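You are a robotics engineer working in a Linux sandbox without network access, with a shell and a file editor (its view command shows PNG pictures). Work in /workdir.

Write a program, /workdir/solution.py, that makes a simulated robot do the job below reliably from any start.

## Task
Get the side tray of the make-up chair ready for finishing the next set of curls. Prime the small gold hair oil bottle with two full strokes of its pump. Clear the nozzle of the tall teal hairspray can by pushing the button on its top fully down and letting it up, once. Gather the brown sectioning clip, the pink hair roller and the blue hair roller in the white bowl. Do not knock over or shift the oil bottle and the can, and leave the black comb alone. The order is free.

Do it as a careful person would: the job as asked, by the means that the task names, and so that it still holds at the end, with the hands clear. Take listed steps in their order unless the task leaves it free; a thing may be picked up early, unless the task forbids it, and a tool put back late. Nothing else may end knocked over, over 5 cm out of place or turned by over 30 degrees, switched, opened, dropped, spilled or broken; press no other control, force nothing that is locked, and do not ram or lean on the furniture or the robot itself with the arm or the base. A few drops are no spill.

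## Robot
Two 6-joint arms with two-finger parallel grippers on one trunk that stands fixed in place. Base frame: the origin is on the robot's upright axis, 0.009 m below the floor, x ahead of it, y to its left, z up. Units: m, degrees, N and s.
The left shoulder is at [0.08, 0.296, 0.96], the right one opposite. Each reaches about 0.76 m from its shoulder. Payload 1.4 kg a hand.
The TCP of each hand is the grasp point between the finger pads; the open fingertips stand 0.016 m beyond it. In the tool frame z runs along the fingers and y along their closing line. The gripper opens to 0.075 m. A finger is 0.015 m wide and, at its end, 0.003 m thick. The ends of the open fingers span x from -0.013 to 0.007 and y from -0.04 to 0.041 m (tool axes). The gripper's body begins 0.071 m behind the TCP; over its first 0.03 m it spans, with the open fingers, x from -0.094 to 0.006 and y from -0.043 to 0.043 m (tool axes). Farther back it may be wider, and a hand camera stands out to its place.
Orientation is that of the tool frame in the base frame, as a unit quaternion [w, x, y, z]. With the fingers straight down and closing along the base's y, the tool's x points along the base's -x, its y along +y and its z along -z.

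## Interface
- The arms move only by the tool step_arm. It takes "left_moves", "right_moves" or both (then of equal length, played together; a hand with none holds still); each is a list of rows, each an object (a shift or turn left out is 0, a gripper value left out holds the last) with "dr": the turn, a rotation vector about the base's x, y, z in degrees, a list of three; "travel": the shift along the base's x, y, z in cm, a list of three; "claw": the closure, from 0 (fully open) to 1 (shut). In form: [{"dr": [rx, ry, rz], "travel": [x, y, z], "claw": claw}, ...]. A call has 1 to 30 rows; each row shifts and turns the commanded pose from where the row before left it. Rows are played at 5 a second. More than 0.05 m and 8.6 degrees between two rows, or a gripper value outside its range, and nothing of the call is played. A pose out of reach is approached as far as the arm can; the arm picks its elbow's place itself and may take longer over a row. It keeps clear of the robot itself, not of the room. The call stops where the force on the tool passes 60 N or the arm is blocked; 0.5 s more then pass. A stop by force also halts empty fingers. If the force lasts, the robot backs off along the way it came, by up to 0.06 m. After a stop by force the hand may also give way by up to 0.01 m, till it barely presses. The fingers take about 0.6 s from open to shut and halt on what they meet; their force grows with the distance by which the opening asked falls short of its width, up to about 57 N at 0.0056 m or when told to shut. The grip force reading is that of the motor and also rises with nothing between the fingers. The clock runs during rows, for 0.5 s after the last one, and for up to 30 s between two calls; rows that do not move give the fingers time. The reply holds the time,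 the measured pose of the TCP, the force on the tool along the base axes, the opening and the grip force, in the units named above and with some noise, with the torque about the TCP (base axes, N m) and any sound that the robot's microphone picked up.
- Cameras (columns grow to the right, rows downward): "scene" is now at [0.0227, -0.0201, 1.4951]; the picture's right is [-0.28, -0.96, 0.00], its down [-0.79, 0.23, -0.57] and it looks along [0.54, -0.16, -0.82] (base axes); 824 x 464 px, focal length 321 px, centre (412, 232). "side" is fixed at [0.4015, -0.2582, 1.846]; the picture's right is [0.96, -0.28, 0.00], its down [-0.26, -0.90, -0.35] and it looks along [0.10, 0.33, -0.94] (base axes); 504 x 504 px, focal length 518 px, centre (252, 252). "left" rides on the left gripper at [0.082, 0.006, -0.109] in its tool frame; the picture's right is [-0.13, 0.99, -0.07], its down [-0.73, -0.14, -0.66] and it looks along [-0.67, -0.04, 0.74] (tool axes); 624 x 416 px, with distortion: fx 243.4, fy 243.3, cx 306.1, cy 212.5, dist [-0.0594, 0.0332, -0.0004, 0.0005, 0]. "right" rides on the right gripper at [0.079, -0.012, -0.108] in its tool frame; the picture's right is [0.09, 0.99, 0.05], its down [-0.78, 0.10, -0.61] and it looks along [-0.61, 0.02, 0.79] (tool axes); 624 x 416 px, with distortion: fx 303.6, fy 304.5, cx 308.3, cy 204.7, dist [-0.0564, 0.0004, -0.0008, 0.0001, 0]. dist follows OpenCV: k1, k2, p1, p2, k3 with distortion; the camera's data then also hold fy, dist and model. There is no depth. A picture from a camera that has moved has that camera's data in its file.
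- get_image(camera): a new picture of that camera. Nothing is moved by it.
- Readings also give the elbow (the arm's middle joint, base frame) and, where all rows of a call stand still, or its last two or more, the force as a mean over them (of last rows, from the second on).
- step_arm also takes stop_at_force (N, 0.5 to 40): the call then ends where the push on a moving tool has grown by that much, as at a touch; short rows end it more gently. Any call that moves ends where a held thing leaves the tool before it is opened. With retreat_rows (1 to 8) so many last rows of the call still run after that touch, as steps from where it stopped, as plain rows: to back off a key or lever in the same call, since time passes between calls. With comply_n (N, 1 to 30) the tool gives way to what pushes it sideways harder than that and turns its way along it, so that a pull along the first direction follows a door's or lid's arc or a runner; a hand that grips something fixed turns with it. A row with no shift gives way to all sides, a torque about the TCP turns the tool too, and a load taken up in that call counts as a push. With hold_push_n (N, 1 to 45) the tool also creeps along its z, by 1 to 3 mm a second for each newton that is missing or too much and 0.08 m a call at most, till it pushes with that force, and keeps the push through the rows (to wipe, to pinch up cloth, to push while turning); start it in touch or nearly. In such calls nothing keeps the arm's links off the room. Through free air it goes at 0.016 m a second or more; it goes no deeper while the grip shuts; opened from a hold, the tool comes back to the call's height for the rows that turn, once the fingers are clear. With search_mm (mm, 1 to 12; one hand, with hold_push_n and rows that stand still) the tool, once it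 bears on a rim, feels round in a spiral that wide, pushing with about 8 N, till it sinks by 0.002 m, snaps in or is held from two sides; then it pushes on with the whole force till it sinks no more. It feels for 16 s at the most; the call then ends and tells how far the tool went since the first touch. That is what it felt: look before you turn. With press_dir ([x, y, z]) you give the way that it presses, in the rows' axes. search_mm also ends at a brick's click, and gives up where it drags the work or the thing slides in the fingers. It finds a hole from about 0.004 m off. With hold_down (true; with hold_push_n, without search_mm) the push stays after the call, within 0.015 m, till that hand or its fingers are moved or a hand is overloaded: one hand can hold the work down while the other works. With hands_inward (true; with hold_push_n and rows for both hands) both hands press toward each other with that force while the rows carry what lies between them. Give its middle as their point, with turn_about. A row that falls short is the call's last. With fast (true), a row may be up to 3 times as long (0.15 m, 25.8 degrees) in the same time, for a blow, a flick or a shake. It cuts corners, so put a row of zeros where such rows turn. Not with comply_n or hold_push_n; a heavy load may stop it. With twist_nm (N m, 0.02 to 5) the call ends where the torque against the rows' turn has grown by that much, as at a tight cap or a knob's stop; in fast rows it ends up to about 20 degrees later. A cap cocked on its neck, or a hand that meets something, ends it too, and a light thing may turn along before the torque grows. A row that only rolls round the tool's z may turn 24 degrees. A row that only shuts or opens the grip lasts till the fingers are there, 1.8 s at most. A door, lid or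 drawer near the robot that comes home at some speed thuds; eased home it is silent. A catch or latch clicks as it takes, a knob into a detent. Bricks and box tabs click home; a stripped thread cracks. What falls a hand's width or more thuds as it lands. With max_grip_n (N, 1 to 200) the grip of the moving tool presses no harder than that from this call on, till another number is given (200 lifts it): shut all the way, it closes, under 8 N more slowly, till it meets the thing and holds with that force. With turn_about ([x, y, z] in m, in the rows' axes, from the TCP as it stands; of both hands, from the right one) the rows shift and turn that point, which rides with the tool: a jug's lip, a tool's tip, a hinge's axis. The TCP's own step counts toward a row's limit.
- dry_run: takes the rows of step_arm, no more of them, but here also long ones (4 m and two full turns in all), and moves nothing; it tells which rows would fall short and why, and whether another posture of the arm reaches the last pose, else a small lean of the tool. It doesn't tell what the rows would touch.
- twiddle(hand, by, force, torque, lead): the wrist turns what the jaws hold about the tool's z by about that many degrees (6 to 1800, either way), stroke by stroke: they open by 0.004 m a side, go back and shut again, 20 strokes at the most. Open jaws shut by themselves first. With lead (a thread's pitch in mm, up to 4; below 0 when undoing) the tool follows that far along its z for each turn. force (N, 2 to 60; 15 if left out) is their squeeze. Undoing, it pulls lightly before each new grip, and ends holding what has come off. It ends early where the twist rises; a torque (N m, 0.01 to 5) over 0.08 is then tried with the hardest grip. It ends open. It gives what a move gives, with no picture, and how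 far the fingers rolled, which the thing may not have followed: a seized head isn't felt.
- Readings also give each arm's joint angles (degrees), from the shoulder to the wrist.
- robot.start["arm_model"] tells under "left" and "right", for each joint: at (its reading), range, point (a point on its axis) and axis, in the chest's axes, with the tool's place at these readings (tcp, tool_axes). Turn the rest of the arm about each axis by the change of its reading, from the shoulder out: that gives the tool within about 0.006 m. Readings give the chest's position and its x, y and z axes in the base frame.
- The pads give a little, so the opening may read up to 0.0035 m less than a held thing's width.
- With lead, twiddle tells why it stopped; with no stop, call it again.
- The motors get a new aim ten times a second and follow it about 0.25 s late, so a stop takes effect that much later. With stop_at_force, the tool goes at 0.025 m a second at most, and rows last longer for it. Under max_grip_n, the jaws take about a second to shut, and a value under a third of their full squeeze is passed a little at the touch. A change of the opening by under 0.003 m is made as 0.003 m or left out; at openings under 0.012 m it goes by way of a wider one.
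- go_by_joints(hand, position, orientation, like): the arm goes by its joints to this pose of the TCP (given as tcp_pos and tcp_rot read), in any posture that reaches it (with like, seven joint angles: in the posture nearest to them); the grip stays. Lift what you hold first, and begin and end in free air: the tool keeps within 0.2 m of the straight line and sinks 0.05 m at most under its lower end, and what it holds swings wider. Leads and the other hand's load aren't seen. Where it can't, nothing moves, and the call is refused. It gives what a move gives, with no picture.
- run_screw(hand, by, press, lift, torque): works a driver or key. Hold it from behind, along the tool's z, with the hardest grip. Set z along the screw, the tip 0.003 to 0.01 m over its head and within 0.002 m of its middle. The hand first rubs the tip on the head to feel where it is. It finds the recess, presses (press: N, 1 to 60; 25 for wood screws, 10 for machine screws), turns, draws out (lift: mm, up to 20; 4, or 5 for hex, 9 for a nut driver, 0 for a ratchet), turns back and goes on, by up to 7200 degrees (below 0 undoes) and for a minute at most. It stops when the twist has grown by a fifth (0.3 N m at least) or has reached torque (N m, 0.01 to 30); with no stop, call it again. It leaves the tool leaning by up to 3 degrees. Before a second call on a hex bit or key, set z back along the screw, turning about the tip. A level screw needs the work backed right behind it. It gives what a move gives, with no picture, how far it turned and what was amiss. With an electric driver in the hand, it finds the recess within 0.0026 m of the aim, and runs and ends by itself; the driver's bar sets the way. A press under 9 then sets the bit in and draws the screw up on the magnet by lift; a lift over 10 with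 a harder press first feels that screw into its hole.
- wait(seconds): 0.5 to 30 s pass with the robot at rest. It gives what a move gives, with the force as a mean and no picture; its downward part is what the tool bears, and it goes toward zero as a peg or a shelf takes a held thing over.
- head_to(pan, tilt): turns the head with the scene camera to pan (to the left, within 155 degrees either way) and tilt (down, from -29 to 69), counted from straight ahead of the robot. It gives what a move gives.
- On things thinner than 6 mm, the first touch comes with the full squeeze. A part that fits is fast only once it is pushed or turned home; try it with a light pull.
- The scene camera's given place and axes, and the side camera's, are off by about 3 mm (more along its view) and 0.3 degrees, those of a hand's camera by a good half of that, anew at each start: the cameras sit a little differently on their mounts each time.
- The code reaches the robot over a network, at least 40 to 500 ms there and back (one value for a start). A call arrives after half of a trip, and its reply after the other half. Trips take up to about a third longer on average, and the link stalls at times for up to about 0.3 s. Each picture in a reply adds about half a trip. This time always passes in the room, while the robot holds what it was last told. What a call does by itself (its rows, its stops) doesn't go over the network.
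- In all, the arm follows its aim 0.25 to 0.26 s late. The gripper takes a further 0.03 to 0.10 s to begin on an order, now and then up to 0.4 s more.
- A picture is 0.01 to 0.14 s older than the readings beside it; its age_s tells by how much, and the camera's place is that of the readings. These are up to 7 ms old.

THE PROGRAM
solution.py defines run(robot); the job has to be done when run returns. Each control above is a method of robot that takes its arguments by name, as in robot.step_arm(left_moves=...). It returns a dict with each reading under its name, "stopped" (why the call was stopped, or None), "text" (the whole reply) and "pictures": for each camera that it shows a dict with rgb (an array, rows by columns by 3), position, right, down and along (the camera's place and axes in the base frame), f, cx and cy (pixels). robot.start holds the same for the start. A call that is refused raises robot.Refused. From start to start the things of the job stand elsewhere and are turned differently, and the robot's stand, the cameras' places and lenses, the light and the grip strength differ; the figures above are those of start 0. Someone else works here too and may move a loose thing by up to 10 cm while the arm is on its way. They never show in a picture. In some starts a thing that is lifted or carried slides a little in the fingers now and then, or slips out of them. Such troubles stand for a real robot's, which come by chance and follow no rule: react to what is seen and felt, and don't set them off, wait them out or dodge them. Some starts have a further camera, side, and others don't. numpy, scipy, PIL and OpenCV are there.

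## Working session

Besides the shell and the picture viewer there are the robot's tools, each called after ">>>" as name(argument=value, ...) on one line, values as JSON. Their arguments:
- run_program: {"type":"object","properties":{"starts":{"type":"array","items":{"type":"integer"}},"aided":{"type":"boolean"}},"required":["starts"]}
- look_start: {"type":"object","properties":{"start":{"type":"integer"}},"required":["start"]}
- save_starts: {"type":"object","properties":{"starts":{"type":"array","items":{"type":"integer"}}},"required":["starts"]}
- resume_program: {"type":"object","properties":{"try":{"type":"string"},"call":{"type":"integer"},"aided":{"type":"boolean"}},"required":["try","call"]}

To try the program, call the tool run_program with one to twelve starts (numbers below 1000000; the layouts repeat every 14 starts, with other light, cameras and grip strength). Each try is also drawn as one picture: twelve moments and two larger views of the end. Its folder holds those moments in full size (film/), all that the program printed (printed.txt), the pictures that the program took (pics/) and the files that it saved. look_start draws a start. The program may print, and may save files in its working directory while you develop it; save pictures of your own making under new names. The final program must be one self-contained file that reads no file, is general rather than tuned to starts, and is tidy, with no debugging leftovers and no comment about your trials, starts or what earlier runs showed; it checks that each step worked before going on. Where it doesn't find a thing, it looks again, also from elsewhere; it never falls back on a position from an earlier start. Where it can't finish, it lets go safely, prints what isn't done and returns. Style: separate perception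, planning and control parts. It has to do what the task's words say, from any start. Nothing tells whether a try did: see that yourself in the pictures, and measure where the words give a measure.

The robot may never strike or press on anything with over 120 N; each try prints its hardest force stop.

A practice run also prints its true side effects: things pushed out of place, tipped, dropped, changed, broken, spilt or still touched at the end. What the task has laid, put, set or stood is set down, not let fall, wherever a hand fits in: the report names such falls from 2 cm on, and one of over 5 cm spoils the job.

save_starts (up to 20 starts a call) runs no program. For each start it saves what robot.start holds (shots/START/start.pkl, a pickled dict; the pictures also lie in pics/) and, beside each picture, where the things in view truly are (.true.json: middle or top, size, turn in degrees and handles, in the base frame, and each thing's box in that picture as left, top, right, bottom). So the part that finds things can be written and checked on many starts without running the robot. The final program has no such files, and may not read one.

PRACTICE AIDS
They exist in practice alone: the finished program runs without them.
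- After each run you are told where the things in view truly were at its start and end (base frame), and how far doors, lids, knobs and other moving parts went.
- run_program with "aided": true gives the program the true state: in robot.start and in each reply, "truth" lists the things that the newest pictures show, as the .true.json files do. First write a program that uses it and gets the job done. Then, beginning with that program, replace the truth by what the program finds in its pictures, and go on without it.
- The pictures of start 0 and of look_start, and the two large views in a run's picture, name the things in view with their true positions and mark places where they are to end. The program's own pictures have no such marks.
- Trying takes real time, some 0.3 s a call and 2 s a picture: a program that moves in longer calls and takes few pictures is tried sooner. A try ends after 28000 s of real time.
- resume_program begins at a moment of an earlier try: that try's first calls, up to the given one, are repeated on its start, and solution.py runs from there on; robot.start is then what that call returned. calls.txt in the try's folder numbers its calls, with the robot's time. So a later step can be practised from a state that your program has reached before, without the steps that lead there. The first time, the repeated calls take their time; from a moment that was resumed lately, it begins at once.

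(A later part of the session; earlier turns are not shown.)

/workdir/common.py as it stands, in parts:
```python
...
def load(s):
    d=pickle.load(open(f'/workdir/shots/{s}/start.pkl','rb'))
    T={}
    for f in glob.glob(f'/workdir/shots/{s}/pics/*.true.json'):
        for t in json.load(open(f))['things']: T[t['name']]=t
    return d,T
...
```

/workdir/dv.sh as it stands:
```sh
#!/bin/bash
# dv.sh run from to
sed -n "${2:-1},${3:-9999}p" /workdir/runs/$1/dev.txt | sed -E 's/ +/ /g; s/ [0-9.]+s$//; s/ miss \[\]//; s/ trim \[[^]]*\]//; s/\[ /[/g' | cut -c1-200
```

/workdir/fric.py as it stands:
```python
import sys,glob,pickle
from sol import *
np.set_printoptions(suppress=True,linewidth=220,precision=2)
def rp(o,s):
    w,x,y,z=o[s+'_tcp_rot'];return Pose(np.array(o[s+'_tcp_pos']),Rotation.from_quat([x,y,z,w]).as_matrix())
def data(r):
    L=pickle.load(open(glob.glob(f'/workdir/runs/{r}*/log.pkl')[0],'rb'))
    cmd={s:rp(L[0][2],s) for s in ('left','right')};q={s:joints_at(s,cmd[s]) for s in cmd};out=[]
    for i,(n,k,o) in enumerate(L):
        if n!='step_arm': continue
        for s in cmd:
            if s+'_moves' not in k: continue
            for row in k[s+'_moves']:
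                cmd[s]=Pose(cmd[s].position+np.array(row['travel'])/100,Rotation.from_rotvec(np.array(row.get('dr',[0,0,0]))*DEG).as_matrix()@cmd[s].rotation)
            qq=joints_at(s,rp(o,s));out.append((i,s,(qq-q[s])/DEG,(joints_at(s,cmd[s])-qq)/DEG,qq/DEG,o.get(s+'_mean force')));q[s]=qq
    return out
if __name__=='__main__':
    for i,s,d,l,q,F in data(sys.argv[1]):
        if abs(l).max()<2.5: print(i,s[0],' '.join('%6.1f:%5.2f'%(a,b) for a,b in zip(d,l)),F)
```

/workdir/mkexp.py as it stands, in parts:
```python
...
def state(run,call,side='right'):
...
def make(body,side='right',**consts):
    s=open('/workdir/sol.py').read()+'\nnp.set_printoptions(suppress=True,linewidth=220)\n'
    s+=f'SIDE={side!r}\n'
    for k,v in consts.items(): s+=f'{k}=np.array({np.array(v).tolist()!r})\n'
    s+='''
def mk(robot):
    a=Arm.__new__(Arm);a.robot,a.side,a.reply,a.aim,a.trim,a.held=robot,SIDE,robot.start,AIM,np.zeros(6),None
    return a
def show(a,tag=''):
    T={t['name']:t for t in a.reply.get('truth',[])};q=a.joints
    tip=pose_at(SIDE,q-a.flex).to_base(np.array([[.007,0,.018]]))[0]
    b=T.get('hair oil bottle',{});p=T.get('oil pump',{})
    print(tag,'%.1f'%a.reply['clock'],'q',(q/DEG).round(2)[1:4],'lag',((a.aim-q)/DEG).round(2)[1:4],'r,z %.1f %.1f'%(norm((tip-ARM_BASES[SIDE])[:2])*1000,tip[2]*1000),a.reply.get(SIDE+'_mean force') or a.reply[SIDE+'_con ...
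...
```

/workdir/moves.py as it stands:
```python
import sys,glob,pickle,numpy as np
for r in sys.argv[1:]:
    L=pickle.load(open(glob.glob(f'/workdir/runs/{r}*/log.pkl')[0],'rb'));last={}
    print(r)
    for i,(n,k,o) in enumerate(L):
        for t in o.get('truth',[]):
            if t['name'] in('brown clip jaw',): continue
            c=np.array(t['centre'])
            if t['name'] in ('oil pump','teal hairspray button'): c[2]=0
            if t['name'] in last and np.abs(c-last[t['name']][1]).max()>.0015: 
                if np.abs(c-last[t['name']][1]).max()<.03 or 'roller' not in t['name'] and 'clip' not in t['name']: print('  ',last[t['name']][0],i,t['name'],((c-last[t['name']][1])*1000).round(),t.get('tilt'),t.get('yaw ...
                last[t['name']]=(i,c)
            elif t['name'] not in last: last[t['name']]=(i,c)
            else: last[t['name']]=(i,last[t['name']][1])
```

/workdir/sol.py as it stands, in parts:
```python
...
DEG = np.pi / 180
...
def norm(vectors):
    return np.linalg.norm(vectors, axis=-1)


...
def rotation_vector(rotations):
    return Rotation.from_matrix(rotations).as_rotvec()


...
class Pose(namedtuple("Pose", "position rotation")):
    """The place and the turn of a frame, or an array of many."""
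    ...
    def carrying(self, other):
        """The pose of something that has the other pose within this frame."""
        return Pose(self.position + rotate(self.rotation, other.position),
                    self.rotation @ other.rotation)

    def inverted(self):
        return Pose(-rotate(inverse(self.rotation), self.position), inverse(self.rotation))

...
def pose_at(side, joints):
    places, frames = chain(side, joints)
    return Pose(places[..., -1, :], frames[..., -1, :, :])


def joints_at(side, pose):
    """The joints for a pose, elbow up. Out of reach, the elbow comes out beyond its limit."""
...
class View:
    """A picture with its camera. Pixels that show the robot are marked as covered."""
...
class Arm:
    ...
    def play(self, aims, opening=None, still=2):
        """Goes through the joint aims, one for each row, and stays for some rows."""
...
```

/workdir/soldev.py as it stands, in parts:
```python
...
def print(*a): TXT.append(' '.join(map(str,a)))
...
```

>>> run_program(starts=[2,0,4], aided=true)

```text
start 2: the program ran to its end; ended at 611 s after 424 calls; force stops 0; side effects: hair oil pump was pressed out of turn; picture: runs/019_start2/film.png
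truly, at the start (base frame, m): oil pump middle [0.707, -0.054, 0.899], slid to -0.0 (shut 0.0, open 0.007); teal hairspray button middle [0.73, 0.006, 1.006], slid to -0.0 (shut 0.0, open 0.003); sectioning clip middle [0.568, 0.211, 0.776], turned 137.0 degrees; tint bowl middle [0.608, 0.069, 0.8], turned 96.0 degrees; small hair roller middle [0.504, 0.117, 0.783], turned 96.0 degrees; medium hair roller middle [0.45, 0.177, 0.787], turned 96.0 degrees; brown clip jaw middle [0.575, 0.22, 0.776], turned to -0.0 degrees (shut 0.0, open 32.0); tail comb middle [0.664, 0.179, 0.771], turned 136.0 degrees; hair oil bottle middle [0.706, -0.056, 0.828], turned 126.0 degrees; firm hold hairspray can middle [0.73, 0.006, 0.883], turned 68.0 degrees
truly, at the end (base frame, m): oil pump middle [0.706, -0.052, 0.899], slid to -0.0 (shut 0.0, open 0.007); teal hairspray button middle [0.73, 0.006, 1.006], slid to -0.0 (shut 0.0, open 0.003); sectioning clip middle [0.568, 0.211, 0.776], turned 137.0 degrees; tint bowl middle [0.608, 0.069, 0.8], turned 96.0 degrees; small hair roller middle [0.504, 0.117, 0.783], turned 96.0 degrees; medium hair roller middle [0.45, 0.177, 0.787], turned 96.0 degrees; brown clip jaw middle [0.575, 0.22, 0.776], turned to -0.0 degrees (shut 0.0, open 32.0)
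truly, parts that move: oil pump slides from 0 (shut) to 7 (open) mm: -0 at the start, -0 to 3 on the way, -0 at the end; teal hairspray button slides from 0 (shut) to 3 (open) mm: -0 at the start, -0 to 3 on the way, -0 at the end; brown clip jaw turns from 0 (shut) to 32 (open) degrees: -0 at the start, -0 to -0 on the way, -0 at the end
work: stopped in row 11 (right hand): the arm was blocked (hand on something outside); the commanded pose is now the measured one
work: stopped in row 3 (right hand): the arm was blocked (hand on something outside); the commanded pose is now the measured one
work: row 1 steps farther than a row can; nothing moved
work: row 1 steps farther than a row can; nothing moved
work: row 1 steps farther than a row can; nothing moved
work: row 1 steps farther than a row can; nothing moved
work: row 1 steps farther than a row can; nothing moved
work: row 1 steps farther than a row can; nothing moved
work: row 1 steps farther than a row can; nothing moved
work: row 1 steps farther than a row can; nothing moved
work: the fingers are off the middle of the hairspray button
Not done: the hairspray button got 0 of 1 sure full strokes; the blue hair roller is not in the bowl; the pink hair roller is not in the bowl; the brown section

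start 0: the program ran to its end; ended at 389 s after 250 calls; force stops 0; side effects: spilled 7 ml or g; hair oil was pushed out of place; spare bowl was pushed out of place; picture: runs/019_start0/film.png
truly, at the start (base frame, m): oil pump middle [0.682, -0.103, 0.908], slid to -0.0 (shut 0.0, open 0.007); teal hairspray button middle [0.703, -0.042, 1.014], slid to -0.0 (shut 0.0, open 0.003); sectioning clip middle [0.514, 0.134, 0.784], turned 90.0 degrees; tint bowl middle [0.579, 0.017, 0.808], turned 97.0 degrees; small hair roller middle [0.475, 0.063, 0.791], turned 97.0 degrees; medium hair roller middle [0.419, 0.121, 0.795], turned 97.0 degrees; brown clip jaw middle [0.525, 0.135, 0.784], turned to -0.0 degrees (shut 0.0, open 32.0); tail comb middle [0.632, 0.129, 0.779], turned 137.0 degrees; hair oil bottle middle [0.68, -0.105, 0.836], turned 127.0 degrees; firm hold hairspray can middle [0.703, -0.042, 0.891], turned 69.0 degrees
truly, at the end (base frame, m): oil pump middle [0.541, 0.006, 0.908], slid to -0.0 (shut 0.0, open 0.007); teal hairspray button middle [0.703, -0.042, 1.014], slid to -0.0 (shut 0.0, open 0.003); sectioning clip middle [0.513, 0.135, 0.784], turned 89.0 degrees; tint bowl middle [0.556, 0.103, 0.815], turned 62.0 degrees; small hair roller middle [0.43, 0.085, 0.791], turned 21.0 degrees; medium hair roller middle [0.413, 0.13, 0.795], turned 100.0 degrees; brown clip jaw middle [0.525, 0.136, 0.784], turned to -0.0 degrees (shut 0.0, open 32.0); hair oil bottle middle [0.542, 0.004, 0.836], turned -174.0 degrees
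truly, parts that move: oil pump slides from 0 (shut) to 7 (open) mm: -0 at the start, -0 to 7 on the way, -0 at the end; teal hairspray button slides from 0 (shut) to 3 (open) mm: -0 at the start, -0 to -0 on the way, -0 at the end; brown clip jaw turns from 0 (shut) to 32 (open) degrees: -0 at the start, -0 to -0 on the way, -0 at the end
work: stopped in row 10 (right hand): the arm was blocked (hand on something outside); the commanded pose is now the measured one
work: the gold hair oil bottle is not where it was
work: the hand did not get a steady view of the gold hair oil bottle
work: the gold hair oil bottle is not where it was
work: row 1 steps farther than a row can; nothing moved
work: stopped in row 5 (left hand): the arm was blocked (hand on something outside); the commanded pose is now the measured one
work: the hand did not get a steady view of the teal hairspray can
work: the hand did not get a steady view of the teal hairspray can
work: the hand did not get a steady view of the teal hairspray can
work: the hand did not get a steady view of the teal hairspray can
work: the hand did not get a steady view of the teal hairspray can
work: the hand did not get a steady view of the teal hairspray can
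Not done: the oil pump got 0 of 2 sure full strokes; the hairspray button got 0 of 1 sure full strokes; the blue hair roller is not in the bowl; the pink hair r

start 4: the program ran to its end; ended at 789 s after 431 calls; force stops 0; side effects: hair oil tipped; hair oil was pushed out of place; hair oil pump was pressed out of turn; hair oil pump was not taken as far as it goes; picture: runs/019_start4/film.png
truly, at the start (base frame, m): oil pump middle [0.538, -0.392, 0.901], slid to -0.0 (shut 0.0, open 0.007); teal hairspray button middle [0.569, -0.336, 1.007], slid to -0.0 (shut 0.0, open 0.003); sectioning clip middle [0.407, -0.113, 0.777], turned 139.0 degrees; tint bowl middle [0.458, -0.256, 0.801], turned 87.0 degrees; small hair roller middle [0.363, -0.192, 0.784], turned 87.0 degrees; medium hair roller middle [0.319, -0.125, 0.788], turned 87.0 degrees; hair oil bottle middle [0.536, -0.393, 0.83], turned 117.0 degrees; brown clip jaw middle [0.413, -0.103, 0.777], turned to -0.0 degrees (shut 0.0, open 32.0)
truly, at the end (base frame, m): oil pump middle [0.543, -0.393, 0.796], slid to -0.0 (shut 0.0, open 0.007); teal hairspray button middle [0.572, -0.333, 1.007], slid to -0.0 (shut 0.0, open 0.003); sectioning clip middle [0.407, -0.113, 0.777], turned 139.0 degrees; tint bowl middle [0.458, -0.256, 0.801], turned 87.0 degrees; small hair roller middle [0.363, -0.192, 0.784], turned 87.0 degrees; medium hair roller middle [0.319, -0.125, 0.788], turned 87.0 degrees; firm hold hairspray can middle [0.572, -0.333, 0.884], turned 60.0 degrees; brown clip jaw middle [0.413, -0.103, 0.777], turned to -0.0 degrees (shut 0.0, open 32.0)
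truly, parts that move: oil pump slides from 0 (shut) to 7 (open) mm: -0 at the start, -0 to 7 on the way, -0 at the end; teal hairspray button slides from 0 (shut) to 3 (open) mm: -0 at the start, -0 to 3 on the way, -0 at the end; brown clip jaw turns from 0 (shut) to 32 (open) degrees: -0 at the start, -0 to -0 on the way, -0 at the end
work: stopped in row 7 (right hand): the arm was blocked; the commanded pose is now the measured one
work: the hand did not get a steady view of the gold hair oil bottle
work: the hand did not get a steady view of the gold hair oil bottle
work: the hand did not get a steady view of the gold hair oil bottle
work: the hand did not get a steady view of the gold hair oil bottle
work: the hand did not get a steady view of the gold hair oil bottle
work: the fingers are off the middle of the hairspray button
work: the fingers are off the middle of the hairspray button
Not done: the oil pump got 0 of 2 sure full strokes; the hairspray button got 0 of 1 sure full strokes; the blue hair roller is not in the bowl; the pink hair r
```

```bash
cd /workdir && for s in 2 0 4; do n=$(grep -n "^work" runs/019_start$s/dev.txt | head -1 | cut -d: -f1); echo "=== $s"; ./dv.sh 019_start$s 7 $((n+6)) | cut -c1-170; done
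```

```text
=== 2
plan right cost 0.82 at [0.502 0.035 0.91 ] tilt 30 q [36. 50. 51. 49. -7. -12.]
 #3 look r t=13 err [0.8 -1.3 1.6 -4.4 0.1 1.6] [-2. -1. -6.] can 0.79/0.7 bot 0.77/1.0 bowl 0.89/1.0 blue 0.75/1.0 pink 0.90/1.0 tray 0.97/0.8 miss ['clip']
plan right cost 6.23 at [0.697 -0.048 0.907] tilt 69 q [32. 71. 43. 7. 36. -75.]
 #5 look r t=19 err [0.9 -1.5 2.4 -4.7 -0.1 0.8] [-2. -1. -4.] can 0.83/0.8 bot 0.81/1.0 bowl 0.93/0.7 tray 0.64/0.4 miss ['clip']
plan right cost 5.99 at [0.696 -0.048 0.907] tilt 69 q [32. 71. 43. 6. 36. -75.]
 #6 opening 0.000 -> 0.0 0.0 None
 #11 settle [0.1 -0.9 -3.5] F [3.12, 2.52, -0.23]
 #12 look r t=30 err [0.7 -1.5 3.4 -5.6 -0.6 0.9] [1. 1. -6.] can 0.78/0.5 bot 0.85/0.8 bowl 0.39/0.3 tray 0.53/0.3 miss ['clip']
 tip [1.7 -0.6 1. ] scale 0.995
 #15 settle [-0.8 -0.6 2.4] F [-2.29, -2.53, -1.86]
 #16 look r t=35 err [0.4 -1.5 3.4 -5.6 -0.6 0.9] [1. 1. -6.] can 0.76/0.7 bot 0.83/1.0 bowl 0.58/0.3 tray 0.54/0.3 miss ['clip']
 tip [-1.7 -3.2 14.4] scale 0.995
 #19 settle [-1. -0.2 1. ] F [-7.32, -4.9, 1.85]
 #20 look r t=41 err [0.4 -1.7 3.6 -5.4 -0.8 1.1] [1. 1. -5.] can 0.79/0.7 bot 0.85/0.8 bowl 0.51/0.3 tray 0.54/0.3 miss ['clip']
 tip [-4.1 -0.4 0.8] scale 0.994
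 #27 nod -3.0 -1.42
 #29 nod 13.0 0.69
 #29 push 0.0/22.3 F [0.82, 0.57, 2.23] lag [0. 0.7 1. 0.2 -0. -0. ] [(-0.0, [0.705, -0.056, 0.909])]
 #30 look r t=53 err [0.3 -1.8 3.5 -5.1 -0.9 1.2] [1. 1. -6.] can 0.80/0.6 bot 0.85/0.9 bowl 0.49/0.3 tray 0.54/0.3 miss ['clip']
 tip [-2.2 1.3 1. ] scale 0.994
 #31 push 7.4/22.3 F [1.3, 1.12, 9.4] lag [-0. 4.1 2.9 7.5 -3.1 2. ] [(-0.0, [0.706, -0.056, 0.909])]
 #32 look r t=56 err [0.3 -1.8 3.6 -4.9 -0.9 1.4] [1. 1. -6.] can 0.80/0.6 bot 0.86/0.9 bowl 0.43/0.3 tray 0.53/0.3 miss ['clip']
 tip [-2.2 0.6 0.4] scale 0.993
 #33 push 14.8/22.3 F [-2.35, -1.29, 16.67] lag [-0. 7.8 4.8 14.7 -5.8 3.8] [(0.0008, [0.706, -0.056, 0.909])]
 #34 look r t=60 err [0.4 -1.7 3.6 -5. -0.9 1.6] [1. 1. -6.] can 0.81/0.6 bot 0.85/0.9 bowl 0.39/0.2 tray 0.52/0.3 miss ['clip']
 tip [-2.7 0.7 -0.8] scale 0.993
 #38 nod -21.3 -1.19
 #38 push 0.0/22.3 F [4.38, 2.82, -1.21] lag [0. -1.2 -0.8 -2.7 1. -0.8] [(-0.0, [0.704, -0.057, 0.909])]
work: stopped in row 11 (right hand): the arm was blocked (hand on something outside); the commanded pose is now the measured one
plan right cost 5.85 at [0.698 -0.048 0.906] tilt 69 q [33. 73. 38. 10. 40. -74.]
 #41 look r t=71 err [0.5 -3.4 5.2 -5.3 -0.7 1.5] [3. 1. -6.] can 0.80/0.8 bot 0.83/1.0 bowl 0.86/0.5 tray 0.60/0.3 miss ['clip']
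plan right cost 5.80 at [0.698 -0.049 0.906] tilt 69 q [33. 74. 38. 9. 40. -73.]
 #46 settle [-3. -2.8 -12. ] F [-0.03, 0.38, -3.17]
 #47 look r t=80 err [0.6 -2.8 5.8 -6.5 -0.9 1.1] [5. 2. -6.] can 0.81/0.5 bot 0.64/0.8 bowl 0.28/0.2 tray 0.49/0.3 miss ['clip']
 tip [-2.6 1.2 -9. ] scale 0.993
=== 0
plan right cost 0.74 at [0.481 0.003 0.949] tilt 21 q [40. 50. 42. 68. 5. -34.]
 #3 look r t=13 err [-0.2 -1.3 1.2 -0.6 -0.2 -0.2] [-2. -2. -2.] can 0.48/0.3 bowl 0.94/0.8 blue 0.89/1.0 pink 0.87/1.0 tray 0.95/0.5 miss ['clip']
 search clip 0.66 at [0.515 0.12 0.788] 87 true ([0.514, 0.134, 0.784], 90.0)
plan right cost 5.03 at [0.672 -0.125 0.924] tilt 69 q [2. 68. 44. 14. -52. 61.]
 #5 look r t=26 err [-0.5 -1.6 1.2 0. -0.3 -1.2] [-2. -2. -1.] can 0.73/0.9 bot 0.78/1.0 tray 0.56/0.3
plan right cost 4.74 at [0.673 -0.121 0.922] tilt 69 q [3. 70. 42. 14. -51. 62.]
 #7 settle [1.6 0.1 -0.4] F [-7.91, -0.17, 0.43]
 #8 look r t=31 err [-0.8 -1.2 0.9 0. -0.5 -1.3] [-3. -2. -1.] can 0.69/0.9 bot 0.78/1.0 tray 0.43/0.3
 tip [-4. -2.7 9.1] scale 0.991
 #11 settle [0.1 0.3 1.1] F [-5.74, 0.29, 0.84]
 #12 look r t=36 err [-0.8 -1.2 0.9 -0. -0.7 -1.3] [-3. -2. -1.] can 0.74/0.9 bot 0.78/0.9 tray 0.46/0.3
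 tip [-1.9 -0.9 0.7] scale 0.990
 #17 nod -3.0 -1.17
 #19 nod 11.8 0.72
 #19 push 0.0/28.3 F [-10.57, -0.84, 1.61] lag [-0. 0.7 0.7 0.2 0.3 -0.3] [(-0.0, [0.679, -0.104, 0.917])]
 #20 look r t=44 err [-0.8 -1.1 0.9 -0.1 -0.7 -1.4] [-3. -2. -1.] can 0.75/0.9 bot 0.79/0.9 tray 0.44/0.3
 tip [-1.8 -1.4 0.9] scale 0.989
 #21 push 7.1/28.3 F [-1.55, 0.06, 7.91] lag [0.1 3.7 2.3 5.3 4. -1.6] [(0.0025, [0.679, -0.103, 0.915])]
 #22 look r t=48 err [-0.6 -1.1 0.9 -0.1 -0.9 -1.3] [-3. -2. -1.] can 0.75/0.9 bot 0.78/0.8 tray 0.45/0.3
 tip [-1.8 -1.5 -1.8] scale 0.988
 #23 push 14.2/28.3 F [-2.21, -0.41, 15.12] lag [-0.1 6.7 4.1 9. 7.8 -3.5] [(0.007, [0.68, -0.103, 0.91])]
 #24 look r t=51 err [-0.7 -1. 0.9 -0.3 -0.8 -1.4] [-3. -2. -1.] can 0.76/0.9 bot 0.76/0.8 tray 0.44/0.3
 tip [-2.1 -1.2 -6.9] scale 0.988
 #25 push 21.3/28.3 F [-1.82, -0.11, 21.99] lag [0. 10.2 5.2 14.7 11.7 -5.3] [(0.007, [0.68, -0.103, 0.91])]
 #26 look r t=54 err [-0.7 -1. 0.7 -0.4 -0.8 -1.4] [-3. -2. -1.] can 0.75/0.9 bot 0.75/0.8 tray 0.42/0.3
 tip [-2. -1.3 -7.4] scale 0.988
 #30 nod -22.0 -0.74
 #30 push 0.0/28.3 F [10.44, 0.08, -1.56] lag [0. -0.7 -2.7 -2.1 -1.8 1.1] [(-0.0, [0.668, -0.102, 0.917])]
work: stopped in row 10 (right hand): the arm was blocked (hand on something outside); the commanded pose is now the measured one
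plan right cost 4.81 at [0.674 -0.12 0.922] tilt 69 q [3. 70. 41. 15. -51. 62.]
 #33 look r t=64 err [-0.6 -1.5 1.3 -0.6 -0.7 -1.1] [-2. -2. -1.] can 0.67/0.9 bot 0.36/1.0 tray 0.60/0.3
plan right cost 0.87 at [0.45 0.028 0.949] tilt 21 q [45. 50. 42. 68. 7. -28.]
 #35 look r t=72 err [-0.7 -0.7 -0. 0.3 -0.6 -0.9] [-4. 0. -1.] can 0.27/0.2 bowl 0.91/0.8 blue 0.86/0.7 pink 0.81/1.0 clip 0.79/1.0 tray 0.96/0.5 miss ['bot']
 search bot 0.29 at [0.46 0.172 0.782] 0 true ([0.646, -0.103, 0.836], 122.0)
 search bot 0.42 at [0.571 0.151 0.782] 0 true ([0.646, -0.103, 0.836], 122.0)
=== 4
plan right cost 0.41 at [0.409 -0.221 0.961] tilt 0 q [16. 28. 74. 78. -0. -25.]
 #3 look r t=15 err [-1. 0.5 -0.1 1.3 -0.7 -1.5] [0. -0. 0.] can 0.55/0.3 bot 0.27/0.3 bowl 0.95/0.9 blue 0.95/1.0 pink 0.91/1.0 tray 0.93/0.5 miss ['clip']
 search clip 0.89 at [0.407 -0.112 0.777] 138 true ([0.407, -0.113, 0.777], 139.0)
plan right cost 2.85 at [0.524 -0.408 0.913] tilt 69 q [-32. 46. 82. 29. -67. 25.]
 #5 look r t=27 err [0.7 0.8 -1.3 1.8 -0.9 0.2] [2. -6. -2.] can 0.83/0.9 bot 0.80/1.0 tray 0.51/0.3
plan right cost 2.56 at [0.526 -0.407 0.912] tilt 69 q [-33. 44. 85. 27. -66. 24.]
 #7 settle [-0.6 -1.3 -1.9] F [3.72, -5.56, -1.15]
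 #8 look r t=32 err [0.4 0.8 -1.2 1.9 -0.7 0.1] [2. -6. -2.] can 0.85/0.9 bot 0.81/1.0 tray 0.39/0.2
 tip [-6.5 -1.5 8.6] scale 0.992
 #9 settle [-1.1 -0.4 -1.1] F [4.72, -5.92, -0.8]
 #10 look r t=34 err [0.4 0.8 -1.2 1.9 -0.6 0.2] [2. -6. -2.] can 0.86/0.9 bot 0.80/1.0 tray 0.37/0.2
 tip [-3.5 0.5 10.5] scale 0.992
 #13 settle [-0.4 0.4 0.6] F [-3.41, 2.61, 1.77]
 #14 look r t=39 err [0.4 0.7 -1.1 1.7 -0.6 0.3] [2. -6. -2.] can 0.84/0.9 bot 0.82/0.8 tray 0.39/0.2
 tip [-2.4 0.8 0.4] scale 0.992
 #17 nod -3.0 -0.60
 #20 nod 8.2 1.58
 #20 push 0.0/37.4 F [-4.26, 3.96, 3.05] lag [0. 1.6 -0.3 1. 1.3 -0.6] [(0.0016, [0.536, -0.392, 0.909])]
 #21 look r t=46 err [0.5 0.6 -1.1 1.7 -0.6 0.4] [2. -6. -2.] can 0.85/0.9 bot 0.80/0.8 tray 0.38/0.2
 tip [-1.9 1. -0.9] scale 0.992
 #22 push 6.2/37.4 F [-2.8, 3.43, 8.66] lag [0.1 2.9 1.6 0.2 5.8 -1.3] [(0.007, [0.536, -0.392, 0.904])]
 #23 look r t=49 err [0.5 0.5 -0.9 1.7 -0.8 0.5] [2. -6. -2.] can 0.86/0.9 bot 0.79/0.8 tray 0.41/0.2
 tip [-2.7 0.9 -6.9] scale 0.992
 #24 push 12.5/37.4 F [-0.84, -0.39, 15.9] lag [0.1 5.1 2.6 1. 12.3 -3. ] [(0.007, [0.536, -0.391, 0.904])]
 #25 look r t=52 err [0.6 0.4 -0.7 1.7 -0.7 0.6] [2. -6. -1.] can 0.87/0.9 bot 0.79/0.8 tray 0.40/0.2
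 tip [-2.5 0.9 -7.3] scale 0.992
 #26 push 18.7/37.4 F [-1.35, 0.94, 22.21] lag [0.1 7.3 3.4 1.5 17.7 -4.5] [(0.007, [0.536, -0.391, 0.904])]
 #27 look r t=54 err [0.7 0.3 -0.6 1.7 -0.7 0.6] [2. -5. -1.] can 0.88/0.9 bot 0.80/0.8 tray 0.41/0.2
 tip [-2.6 1. -7.7] scale 0.991
 #28 push 24.9/37.4 F [0.29, 0.14, 27.89] lag [0.1 8.7 4.9 0.8 23.3 -6. ] [(0.007, [0.536, -0.391, 0.904])]
 #29 look r t=57 err [0.7 -0.1 -0.7 1.7 -0.7 0.5] [2. -5. -1.] can 0.89/0.9 bot 0.77/0.8 tray 0.40/0.2
 tip [-2.6 0.8 -8. ] scale 0.991
 #33 nod -28.8 -1.29
 #33 push 0.0/37.4 F [3.21, -3.71, -1.16] lag [-0.1 -1.3 -1.3 1.3 -0.7 0.2] [(-0.0, [0.533, -0.397, 0.794])]
work: stopped in row 7 (right hand): the arm was blocked; the commanded pose is now the measured one
plan right cost 2.59 at [0.526 -0.404 0.912] tilt 69 q [-33. 43. 89. 19. -65. 29.]
 #36 look r t=67 err [0.7 0.2 -0.2 0.9 -0.7 0.9] [3. -6. -1.] can 0.83/0.9 bot 0.37/1.0 tray 0.65/0.3 miss ['bot']
 search bot 0.53 at [0.527 -0.349 0.771] 0 true ([0.611, -0.375, 0.794], 106.0)
plan right cost 0.45 at [0.382 -0.191 0.961] tilt 0 q [21. 24. 79. 76. 1. -20.]
 #39 look r t=75 err [-0.1 0.4 -0.1 1.9 -0.5 -0.8] [4. -5. -1.] can 0.22/0.2 bot 0.10/0.3 bowl 0.86/0.9 blue 0.97/1.0 pink 0.96/1.0 clip 0.93/1.0 tray 0.84/0.4 miss ['bot
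 search bot 0.36 at [0.512 -0.363 0.771] 0 true ([0.611, -0.375, 0.794], 106.0)
```

View /workdir/runs/019_start0/film.png

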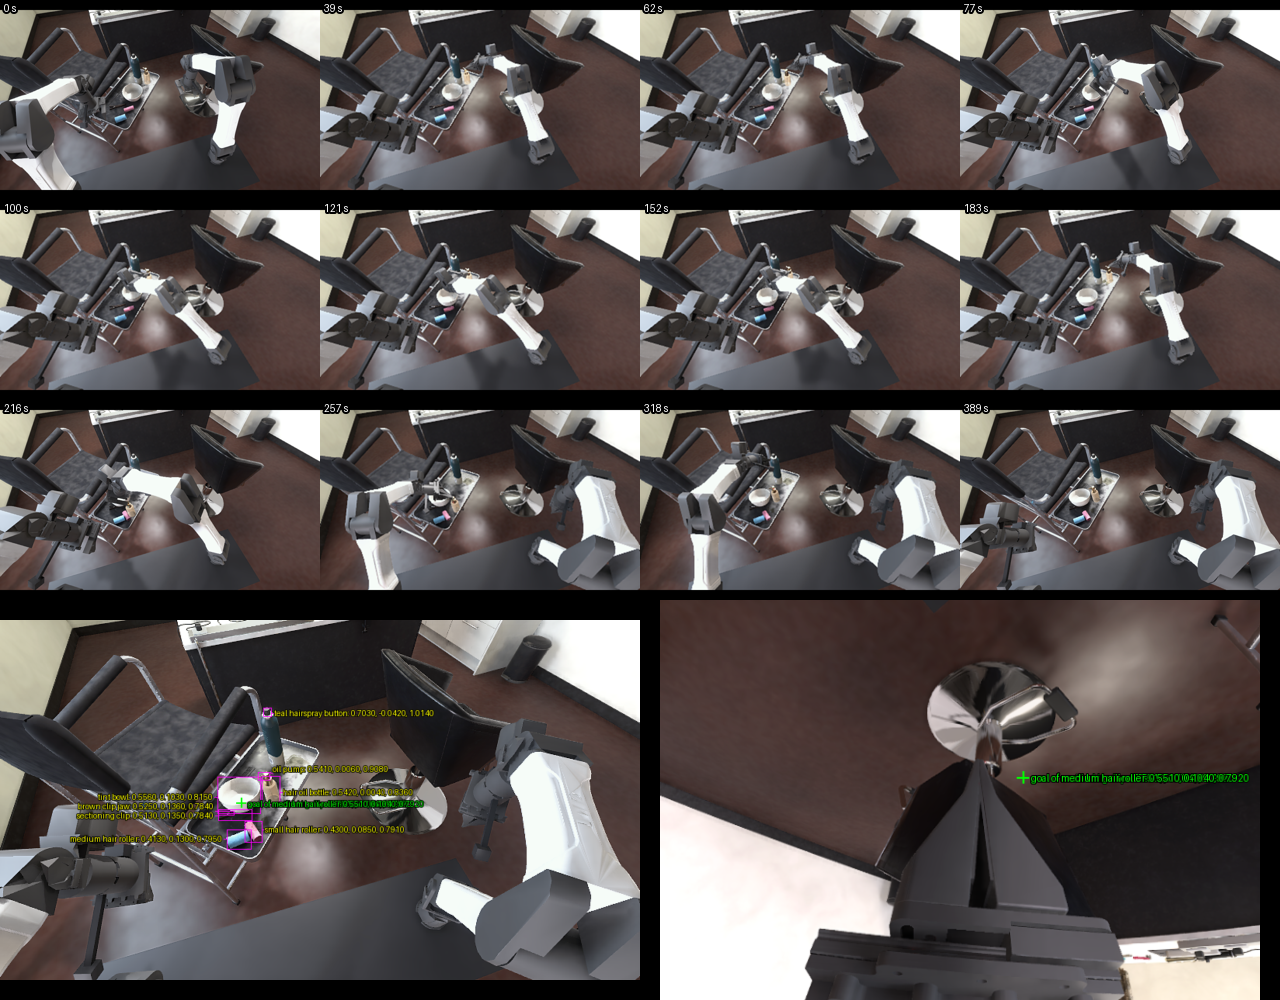

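```bash
cd /workdir && cat > trail.py <<'E'
from fric import *
def rd(o,s):
    j=(np.delete(o[f"{s}_joint angles"],2)-(0,0,0,0,90,0))*DEG
    return j*((-1,1,1,1,-1,-1) if s=='left' else 1)
for r in sys.argv[1:]:
    L=pickle.load(open(f'runs/{r}/log.pkl','rb'));cmd={s:rp(L[0][2],s) for s in ('left','right')};prev=dict(cmd)
    for i,(n,k,o) in enumerate(L):
        if n!='step_arm': continue
        for s in cmd:
            if s+'_moves' not in k: continue
            tr=[]
            for row in k[s+'_moves']:
                cmd[s]=Pose(cmd[s].position+np.array(row['travel'])/100,Rotation.from_rotvec(np.array(row.get('dr',[0,0,0]))*DEG).as_matrix()@cmd[s].rotation);tr.append(norm(cmd[s].position-prev[s].position))
            P=rp(o,s);e=norm(P.position-cmd[s].position)
            if o['stopped']:
                print(r,i,'STOP',o['stopped'][:60],(np.array(tr)*1000).round(),'aim',(joints_at(s,cmd[s])/DEG).round(),'q',(rd(o,s)/DEG).round(1),'was',(joints_at(s,prev[s])/DEG).round(1),'moved',((P.position-prev[s].position)*1000).round(),o.get('sound'));cmd[s]=P
            elif e>.18: print(r,i,'%.3f %.1f'%(e,norm(rotation_vector(P.rotation@cmd[s].rotation.T))/DEG))
            prev[s]=P
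E
OMP_NUM_THREADS=1 python trail.py 015_start0 015_start12 015_start3 015_start7 014_start10 019_start2 019_start0 019_start4; grep -n -B4 -m2 "row 1 steps" runs/019_start2/dev.txt | cut -c1-200;  grep -n -B6 -A6 -m1 "row 1 steps" runs/019_start0/dev.txt | cut -c1-200; python moves.py 019_start0 | grep -v pump | head -20
```

```text
015_start0 20 0.206 36.0
015_start0 59 0.195 34.9
015_start12 24 0.187 36.4
015_start12 26 0.188 36.6
015_start12 49 0.190 37.1
015_start12 51 0.191 37.3
015_start3 28 0.188 37.3
015_start3 55 0.181 36.0
019_start2 35 STOP stopped in row 11 (right hand): the arm was blocked (hand on [173. 181. 191. 204. 217. 230. 240. 247. 250. 250. 250.] aim [ 32.  82.  50.  28.  29. -70.] q [ 32.5  70.2  44.2   1.5  39.2 -76. ] was [ 32.4  70.5  43.4   6.3  37.5 -75. ] moved [ 4. -0. 13.] None
019_start2 75 0.186 26.8
019_start2 77 STOP stopped in row 3 (right hand): the arm was blocked (hand on  [185. 181. 175. 166. 156. 145. 132. 118. 104.  89.  74.  59.  44.  31.  19.  11.  11.  17.  23.  26.  28.  28.  28.] aim [ 33.  70.  38.  10.  40. -72.] q [ 32.3  81.7  18.5  18.7  41.6 -74.6] was [ 32.3  84.2  13.8  25.2  40.  -73.5] moved [ 5. -1. 16.] None
019_start2 136 0.196 36.0
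019_start2 138 STOP stopped in row 10 (right hand): the arm was blocked (hand on [199. 206. 217. 230. 242. 253. 261. 264. 264. 264.] aim [  7.  85.  62.  -1. -37.  66.] q [  7.9  74.8  59.  -41.6 -43.3  74.8] was [  7.3  72.2  56.1 -25.9 -47.1  71.8] moved [ 6.  2. -4.] None
019_start0 25 0.191 28.9
019_start0 27 STOP stopped in row 10 (right hand): the arm was blocked (hand on [194. 202. 212. 224. 236. 246. 253. 256. 256. 256.] aim [  3.  85.  48.  35. -36.  56.] q [  3.   70.5  40.7  10.5 -54.6  63.8] was [  3.   71.7  39.7  15.8 -51.3  62.5] moved [ 1.  4. 22.] None
019_start0 117 0.188 27.5
019_start0 119 STOP stopped in row 5 (right hand): the arm was blocked; the comm [191. 200. 212. 225. 237. 246. 249. 249. 249.] aim [  1.  92.  30.  46. -34.  55.] q [  1.4  80.9  17.7  25.9 -51.3  64. ] was [  1.4  83.6  13.8  32.1 -48.6  62.6] moved [ 3.  4. 21.] None
019_start0 165 STOP stopped in row 5 (left hand): the arm was blocked (hand on s [182. 192. 204. 213. 217. 217. 217.] aim [-14.  59.  92.  27.  35. -22.] q [-13.6  45.   85.1  20.4  73.8 -32.4] was [-13.7  46.2  85.3  21.2  68.9 -31.2] moved [-3. -1. 23.] None
019_start4 30 STOP stopped in row 7 (right hand): the arm was blocked; the comm [154. 163. 175. 184. 188. 188. 188.] aim [-33.  59.  88.  30. -39.  17.] q [-32.9  47.7  82.1  30.2 -72.9  25.8] was [-32.9  47.9  82.7  28.3 -68.2  24.3] moved [-3.  5. 18.] None
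019_start4 377 0.183 33.5
019_start4 421 0.184 34.3
104-     tip [-2.6  2.3 -0.8] scale 0.992
105-   #136 push 19.3/25.8 F [-1.6, -1.19, 22.38] lag [-0.   9.   3.8 25.   6.7 -6.7] [(0.003, [0.685, -0.06, 0.906])]
106-  #137 look r t=211 err [-0.3 -3.3  8.1 -8.7 -1.   0.2] [ 4.  7. -1.] can 0.91/0.9 bot 0.82/0.8 bowl 0.42/0.2 tray 0.56/0.3 miss ['clip'] 0.4s
107-     tip [-2.4  2.3 -3.2] scale 0.992
108:work: row 1 steps farther than a row can; nothing moved
--
115-   #153 settle [1.2 0.3 7.1] trim [ 0.  -2.   2.  -2.  -1.   0.7] F [-3.99, -0.12, -1.21]
116-  #154 look r t=238 err [-0.2 -3.4  8.1 -8.  -0.8  0.3] [ 4.  7. -1.] can 0.84/0.9 bot 0.57/0.9 bowl 0.58/0.3 tray 0.67/0.4 miss ['clip'] 0.4s
117-     tip [-1.3 -0.5  7. ] scale 0.992
118-   #159 nod -3.0 -1.60
119:work: row 1 steps farther than a row can; nothing moved
113-   #115 push 14.0/28.0 F [-3.9, -0.24, 17.43] lag [ 0.   2.9 11.1  5.4  7.9 -3.7] [(0.007, [0.695, -0.126, 0.91])]
114-  #116 look r t=195 err [-1.  -0.1 -0.5  0.2 -1.2 -1. ] [-3. -0.  1.] can 0.71/0.9 bot 0.75/0.8 tray 0.36/0.2 miss [] 0.5s
115-     tip [-3.5  0.1 -7.7] scale 0.995
116-   #117 push 21.0/28.0 F [-2.03, -0.13, 23.71] lag [-0.1  1.5 21.8  6.5 11.7 -5.4] [(0.007, [0.705, -0.125, 0.91])]
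117-  #118 look r t=198 err [-1.2 -0.3  0.  -0.4 -1.  -0.8] [-3.  0.  2.] can 0.69/0.8 bot 0.75/0.8 tray 0.27/0.2 miss [] 0.5s
118-     tip [-2.8 -0.1 -8. ] scale 0.994
119:work: row 1 steps farther than a row can; nothing moved
120-plan right cost 5.41 at [ 0.695 -0.144  0.923] tilt 69 q [  2.  68.  45.   9. -46.  67.] 0.0s
121-  #123 look r t=207 err [-0.9 -0.4  0.  -0.1 -1.3 -0.8] [-3.  0.  2.] can 0.67/0.9 bot 0.34/0.9 tray 0.40/0.2 miss ['bot'] 0.5s
122-  search bot 0.79 at [ 0.661 -0.155  0.782] 0 true ([0.661, -0.147, 0.837], 120.0) 0.5s
123-plan right cost 0.88 at [0.45  0.028 0.949] tilt 21 q [ 45.  48.  45.  67.   8. -29.] 0.0s
124-  #126 look r t=215 err [-1.5 -0.4 -0.6  1.1 -1.8 -1.8] [-2.  1.  3.] can 0.29/0.2 bowl 0.25/0.8 blue 0.43/1.0 pink 0.08/1.0 clip 0.51/0.8 tray 0.78/0.5 miss ['bowl', 'bot', 'pink'] 0.5s
125-  search bot 0.76 at [0.442 0.046 0.782] -0 true ([0.441, 0.051, 0.836], -159.0) 0.5s
019_start0
   10 11 hair oil bottle [-2.  1.  0.] 0 127.0
   22 23 hair oil bottle [2. 1. 0.] 0 128.0
   26 27 hair oil bottle [-10.   3.   0.] 0 130.0
   29 30 hair oil bottle [-2. -2.  0.] 0 129.0
   30 31 hair oil bottle [-4. -3.  0.] 0 128.0
   31 32 hair oil bottle [-17. -26.   0.] 0 128.0
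   33 34 hair oil bottle [-1. 28.  0.] 0 122.0
   45 46 hair oil bottle [ 9. -5.  0.] 0 122.0
   51 52 hair oil bottle [ 7. -6.  0.] 0 122.0
   58 59 hair oil bottle [ 4. -3.  0.] 0 122.0
   59 60 tint bowl [-32.  40.   7.] 11 98.0
   79 80 hair oil bottle [ 8. -4.  0.] 0 122.0
   80 81 hair oil bottle [ 3. -1.  0.] 0 122.0
   85 86 hair oil bottle [ 6. -6.  0.] 0 123.0
   92 93 tint bowl [-3.  2.  0.] 11 98.0
   92 93 hair oil bottle [ 2. -1.  0.] 0 123.0
   98 99 hair oil bottle [2. 3. 0.] 0 123.0
   112 113 hair oil bottle [2. 0. 0.] 0 123.0
   114 115 hair oil bottle [6. 1. 0.] 0 123.0
```

```bash
cd /workdir && cat > e17.py <<'E'
from mkexp import *
aims=state('019_start0',26)
make('''
def run(robot):
    a=mk(robot)
    per=(AIM-PREV)/7.1
    for F in np.arange(23,32,.7):
        try: a.play([AIM+(F-21.3)*per],still=6)
        except Trouble as t:
            print(F,t);break
        P,Q=pose_at(SIDE,a.aim),pose_at(SIDE,a.joints)
        show(a,'%.1f pos %.3f rot %.1f'%(F,norm(P.position-Q.position),norm(rotation_vector(P.rotation@Q.rotation.T))/DEG))
    for i in range(2): a.play([a.aim-np.eye(6)[1]*3*DEG]);show(a,'up')
    print((a.aim-a.joints)/DEG)
    q=a.joints-np.eye(6)[1]*1*DEG;P=pose_at(SIDE,q);x,y,z,w=Rotation.from_matrix(P.rotation).as_quat()
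    print(robot.dry_run(right_moves=[{'travel':[0,0,0]}])['text'][:400])
    a.reply=robot.go_by_joints(hand=SIDE,position=P.position.tolist(),orientation=[w,x,y,z]);a.aim=q;show(a,'gbj');print(a.reply['stopped'],a.reply['text'][-300:])
    a.play([q]);print((a.aim-a.joints)/DEG)
    for s in (1,-1):
        a.play([q+s*1.5*DEG,q+s*3*DEG,q+s*1.5*DEG,q]);print((a.aim-a.joints)/DEG)
''',AIM=aims[26],PREV=aims[24])
E
OMP_NUM_THREADS=1 python e17.py
```

```text
(no output)
```

>>> resume_program(try="019_start0", call=26, aided=true)

```text
start 0: the program ran to its end; ended at 75 s after 14 calls; force stops 0; side effects: hair oil pump was pressed out of turn; hair oil pump was not taken as far as it goes; picture: runs/020_start0/film.png
truly, at the start (base frame, m): oil pump middle [0.682, -0.103, 0.908], slid to -0.0 (shut 0.0, open 0.007); teal hairspray button middle [0.703, -0.042, 1.014], slid to -0.0 (shut 0.0, open 0.003); sectioning clip middle [0.514, 0.134, 0.784], turned 90.0 degrees; tint bowl middle [0.579, 0.017, 0.808], turned 97.0 degrees; small hair roller middle [0.475, 0.063, 0.791], turned 97.0 degrees; medium hair roller middle [0.419, 0.121, 0.795], turned 97.0 degrees; brown clip jaw middle [0.525, 0.135, 0.784], turned to -0.0 degrees (shut 0.0, open 32.0); tail comb middle [0.632, 0.129, 0.779], turned 137.0 degrees; hair oil bottle middle [0.68, -0.105, 0.836], turned 127.0 degrees; firm hold hairspray can middle [0.703, -0.042, 0.891], turned 69.0 degrees
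truly, at the end (base frame, m): oil pump middle [0.671, -0.099, 0.908], slid to -0.0 (shut 0.0, open 0.007); teal hairspray button middle [0.703, -0.042, 1.014], slid to -0.0 (shut 0.0, open 0.003); sectioning clip middle [0.514, 0.134, 0.784], turned 90.0 degrees; tint bowl middle [0.579, 0.017, 0.808], turned 97.0 degrees; small hair roller middle [0.475, 0.063, 0.791], turned 97.0 degrees; medium hair roller middle [0.419, 0.121, 0.795], turned 97.0 degrees; firm hold hairspray can middle [0.703, -0.042, 0.891], turned 69.0 degrees; hair oil bottle middle [0.669, -0.101, 0.836], turned 129.0 degrees; tail comb middle [0.632, 0.129, 0.779], turned 137.0 degrees; brown clip jaw middle [0.525, 0.135, 0.784], turned to -0.0 degrees (shut 0.0, open 32.0)
truly, parts that move: oil pump slides from 0 (shut) to 7 (open) mm: -0 at the start, -0 to 7 on the way, -0 at the end; teal hairspray button slides from 0 (shut) to 3 (open) mm: -0 at the start, -0 to -0 on the way, -0 at the end; brown clip jaw turns from 0 (shut) to 32 (open) degrees: -0 at the start, -0 to -0 on the way, -0 at the end
23.0 pos 0.206 rot 31.3 55.8 q [71.93 39.39 15.98] lag [10.67  6.17 15.51] r,z 654.1 908.3 [-2.57, -0.12, 24.08] 0.007 [0.68, -0.103, 0.836] 0
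23.7 pos 0.211 rot 32.1 57.7 q [72.01 39.51 16.01] lag [10.95  6.21 16.01] r,z 653.6 907.0 [0.76, -0.23, 24.71] 0.007 [0.68, -0.103, 0.836] 0
24.4 pos 0.215 rot 33.2 59.7 q [71.92 40.27 15.27] lag [11.41  5.61 17.28] r,z 653.4 904.8 [3.31, 0.09, 24.75] 0.007 [0.68, -0.103, 0.836] 0
25.1 pos 0.219 rot 33.7 61.6 q [72.42 39.47 16.16] lag [11.27  6.56 16.91] r,z 653.2 903.0 [-1.84, 0.38, 24.75] 0.007 [0.68, -0.103, 0.836] 0
25.8 pos 0.226 rot 34.4 63.6 q [72.6 39.  16.8] lag [11.46  7.19 16.81] r,z 653.2 903.1 [0.19, 0.21, 25.77] 0.007 [0.68, -0.103, 0.836] 0
26.499999999999996 stopped in row 7 (right hand): the arm was blocked (hand on something outside); the commanded pose is now the measured one
up 68.3 q [69.08 41.67 13.88] lag [-1.27 -2.27 -0.18] r,z 652.0 916.5 [11.25, 0.43, -1.34] -0.0 [0.669, -0.101, 0.836] 0
up 69.5 q [65.14 43.54 13.92] lag [-0.32 -4.13 -0.22] r,z 649.4 946.1 [6.28, 0.53, -1.65] -0.0 [0.669, -0.101, 0.836] 0
[ 0.09526029 -0.32362249 -4.13056181 -0.21816148 -0.88556334  0.60299002]
every row is in reach
gbj 70.3 q [65.18 43.49 14.  ] lag [-1.04  0.05 -0.08] r,z 649.5 947.2 [0.1, -0.4, 0.1] -0.0 [0.669, -0.101, 0.836] 0
None .03]
right_grip_width: 0.0
right_finger_force: 0.0
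right_joint angles: [2.9, 65.2, 0.0, 43.5, 14.0, 38.0, 62.8]
right_elbow: [0.3191, -0.2869, 1.0709]
chest position: [-0.0001, 0.0003, 0.96]
chest axes: [[1.0, 0.0, 0.0], [0.0, 1.0, 0.0], [0.0, 0.0, 1.0]]
head pan, tilt: [-16.3, 55.4]
stops so far: 1
[ 0.01287549 -1.00886133  0.05237207 -0.15354661  0.03947004 -0.00446331]
[-0.07445754 -1.53707598  2.67976989 -1.65193691 -0.33742695  0.19216953]
[ 0.30171766  0.2281061   2.63656506 -0.77812834  0.28345287  0.19629147]
```

```bash
cd /workdir && OMP_NUM_THREADS=1 python - <<'E'
from trail import *
L=pickle.load(open('runs/019_start2/log.pkl','rb'))
print([k for k in L[3][2]])
M=None;last=L[0][2]
for i,(n,k,o) in enumerate(L[:36]):
    if n!='get_image': last=o
    p=o.get('pictures',{}).get('right')
    if p:
        v=View(p);q=rd(last,'right');P=pose_at('right',q);m=P.inverted().carrying(Pose(v.eye,v.axes));M=M or m
        Q=Pose(v.eye,v.axes).carrying(M.inverted())
        print(i,((Q.position-last['right_tcp_pos'])*1000).round(1),((P.position-last['right_tcp_pos'])*1000).round(1),((joints_at('right',Q)-q)/DEG).round(2),last['chest position'],last['chest axes'][0])
E
```

```text
['stopped', 'text', 'taken', 'truth', 'pictures']
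0 [ 0.2 -0.   0. ] [ 0.2 -0.   0. ] [-0. -0. -0.  0. -0. -0.] [0.0001, 0.0, 0.9599] [1.0, 0.0, 0.0]
3 [-0.4  0.3  0.2] [-0.4  0.6  0.4] [-0.02  0.01 -0.    0.06  0.01  0.  ] [0.0001, 0.0, 0.9599] [1.0, 0.0, 0.0]
5 [-0.3  0.6 -1.8] [ 0.  -0.1  0.4] [ 0.05  0.16  0.04  0.   -0.09  0.04] [0.0001, 0.0, 0.9599] [1.0, 0.0, 0.0]
12 [-0.3  0.4 -0.2] [-0.1  0.6  0.1] [-0.01 -0.12  0.27 -0.15 -0.06  0.06] [0.0001, 0.0, 0.9599] [1.0, 0.0, 0.0]
16 [-0.2  0.6 -0.1] [ 0.2 -0.3 -0.1] [ 0.07 -0.14  0.26 -0.15 -0.09  0.01] [0.0001, 0.0, 0.9599] [1.0, 0.0, 0.0]
20 [-0.3  0.5 -0.1] [-0.1 -0.2  0.1] [ 0.04 -0.07  0.15 -0.09 -0.13  0.03] [0.0001, 0.0, 0.9599] [1.0, 0.0, 0.0]
30 [-0.3  0.2 -0.1] [-0.1  0.1 -0.1] [ 0.   -0.18  0.35 -0.19 -0.1   0.  ] [0.0001, 0.0, 0.9599] [1.0, 0.0, 0.0]
32 [-0.4  0.7 -0.1] [ 0.1 -0.1 -0.1] [ 0.07 -0.16  0.28 -0.11 -0.11  0.01] [-0.0001, 0.0, 0.9599] [1.0, 0.0, 0.0003]
34 [-0.3  0.7  0.1] [ 0.1 -0.5  0.2] [ 0.08 -0.07  0.15 -0.12 -0.12 -0.  ] [-0.0003, 0.0, 0.9599] [1.0, 0.0, 0.0004]
```

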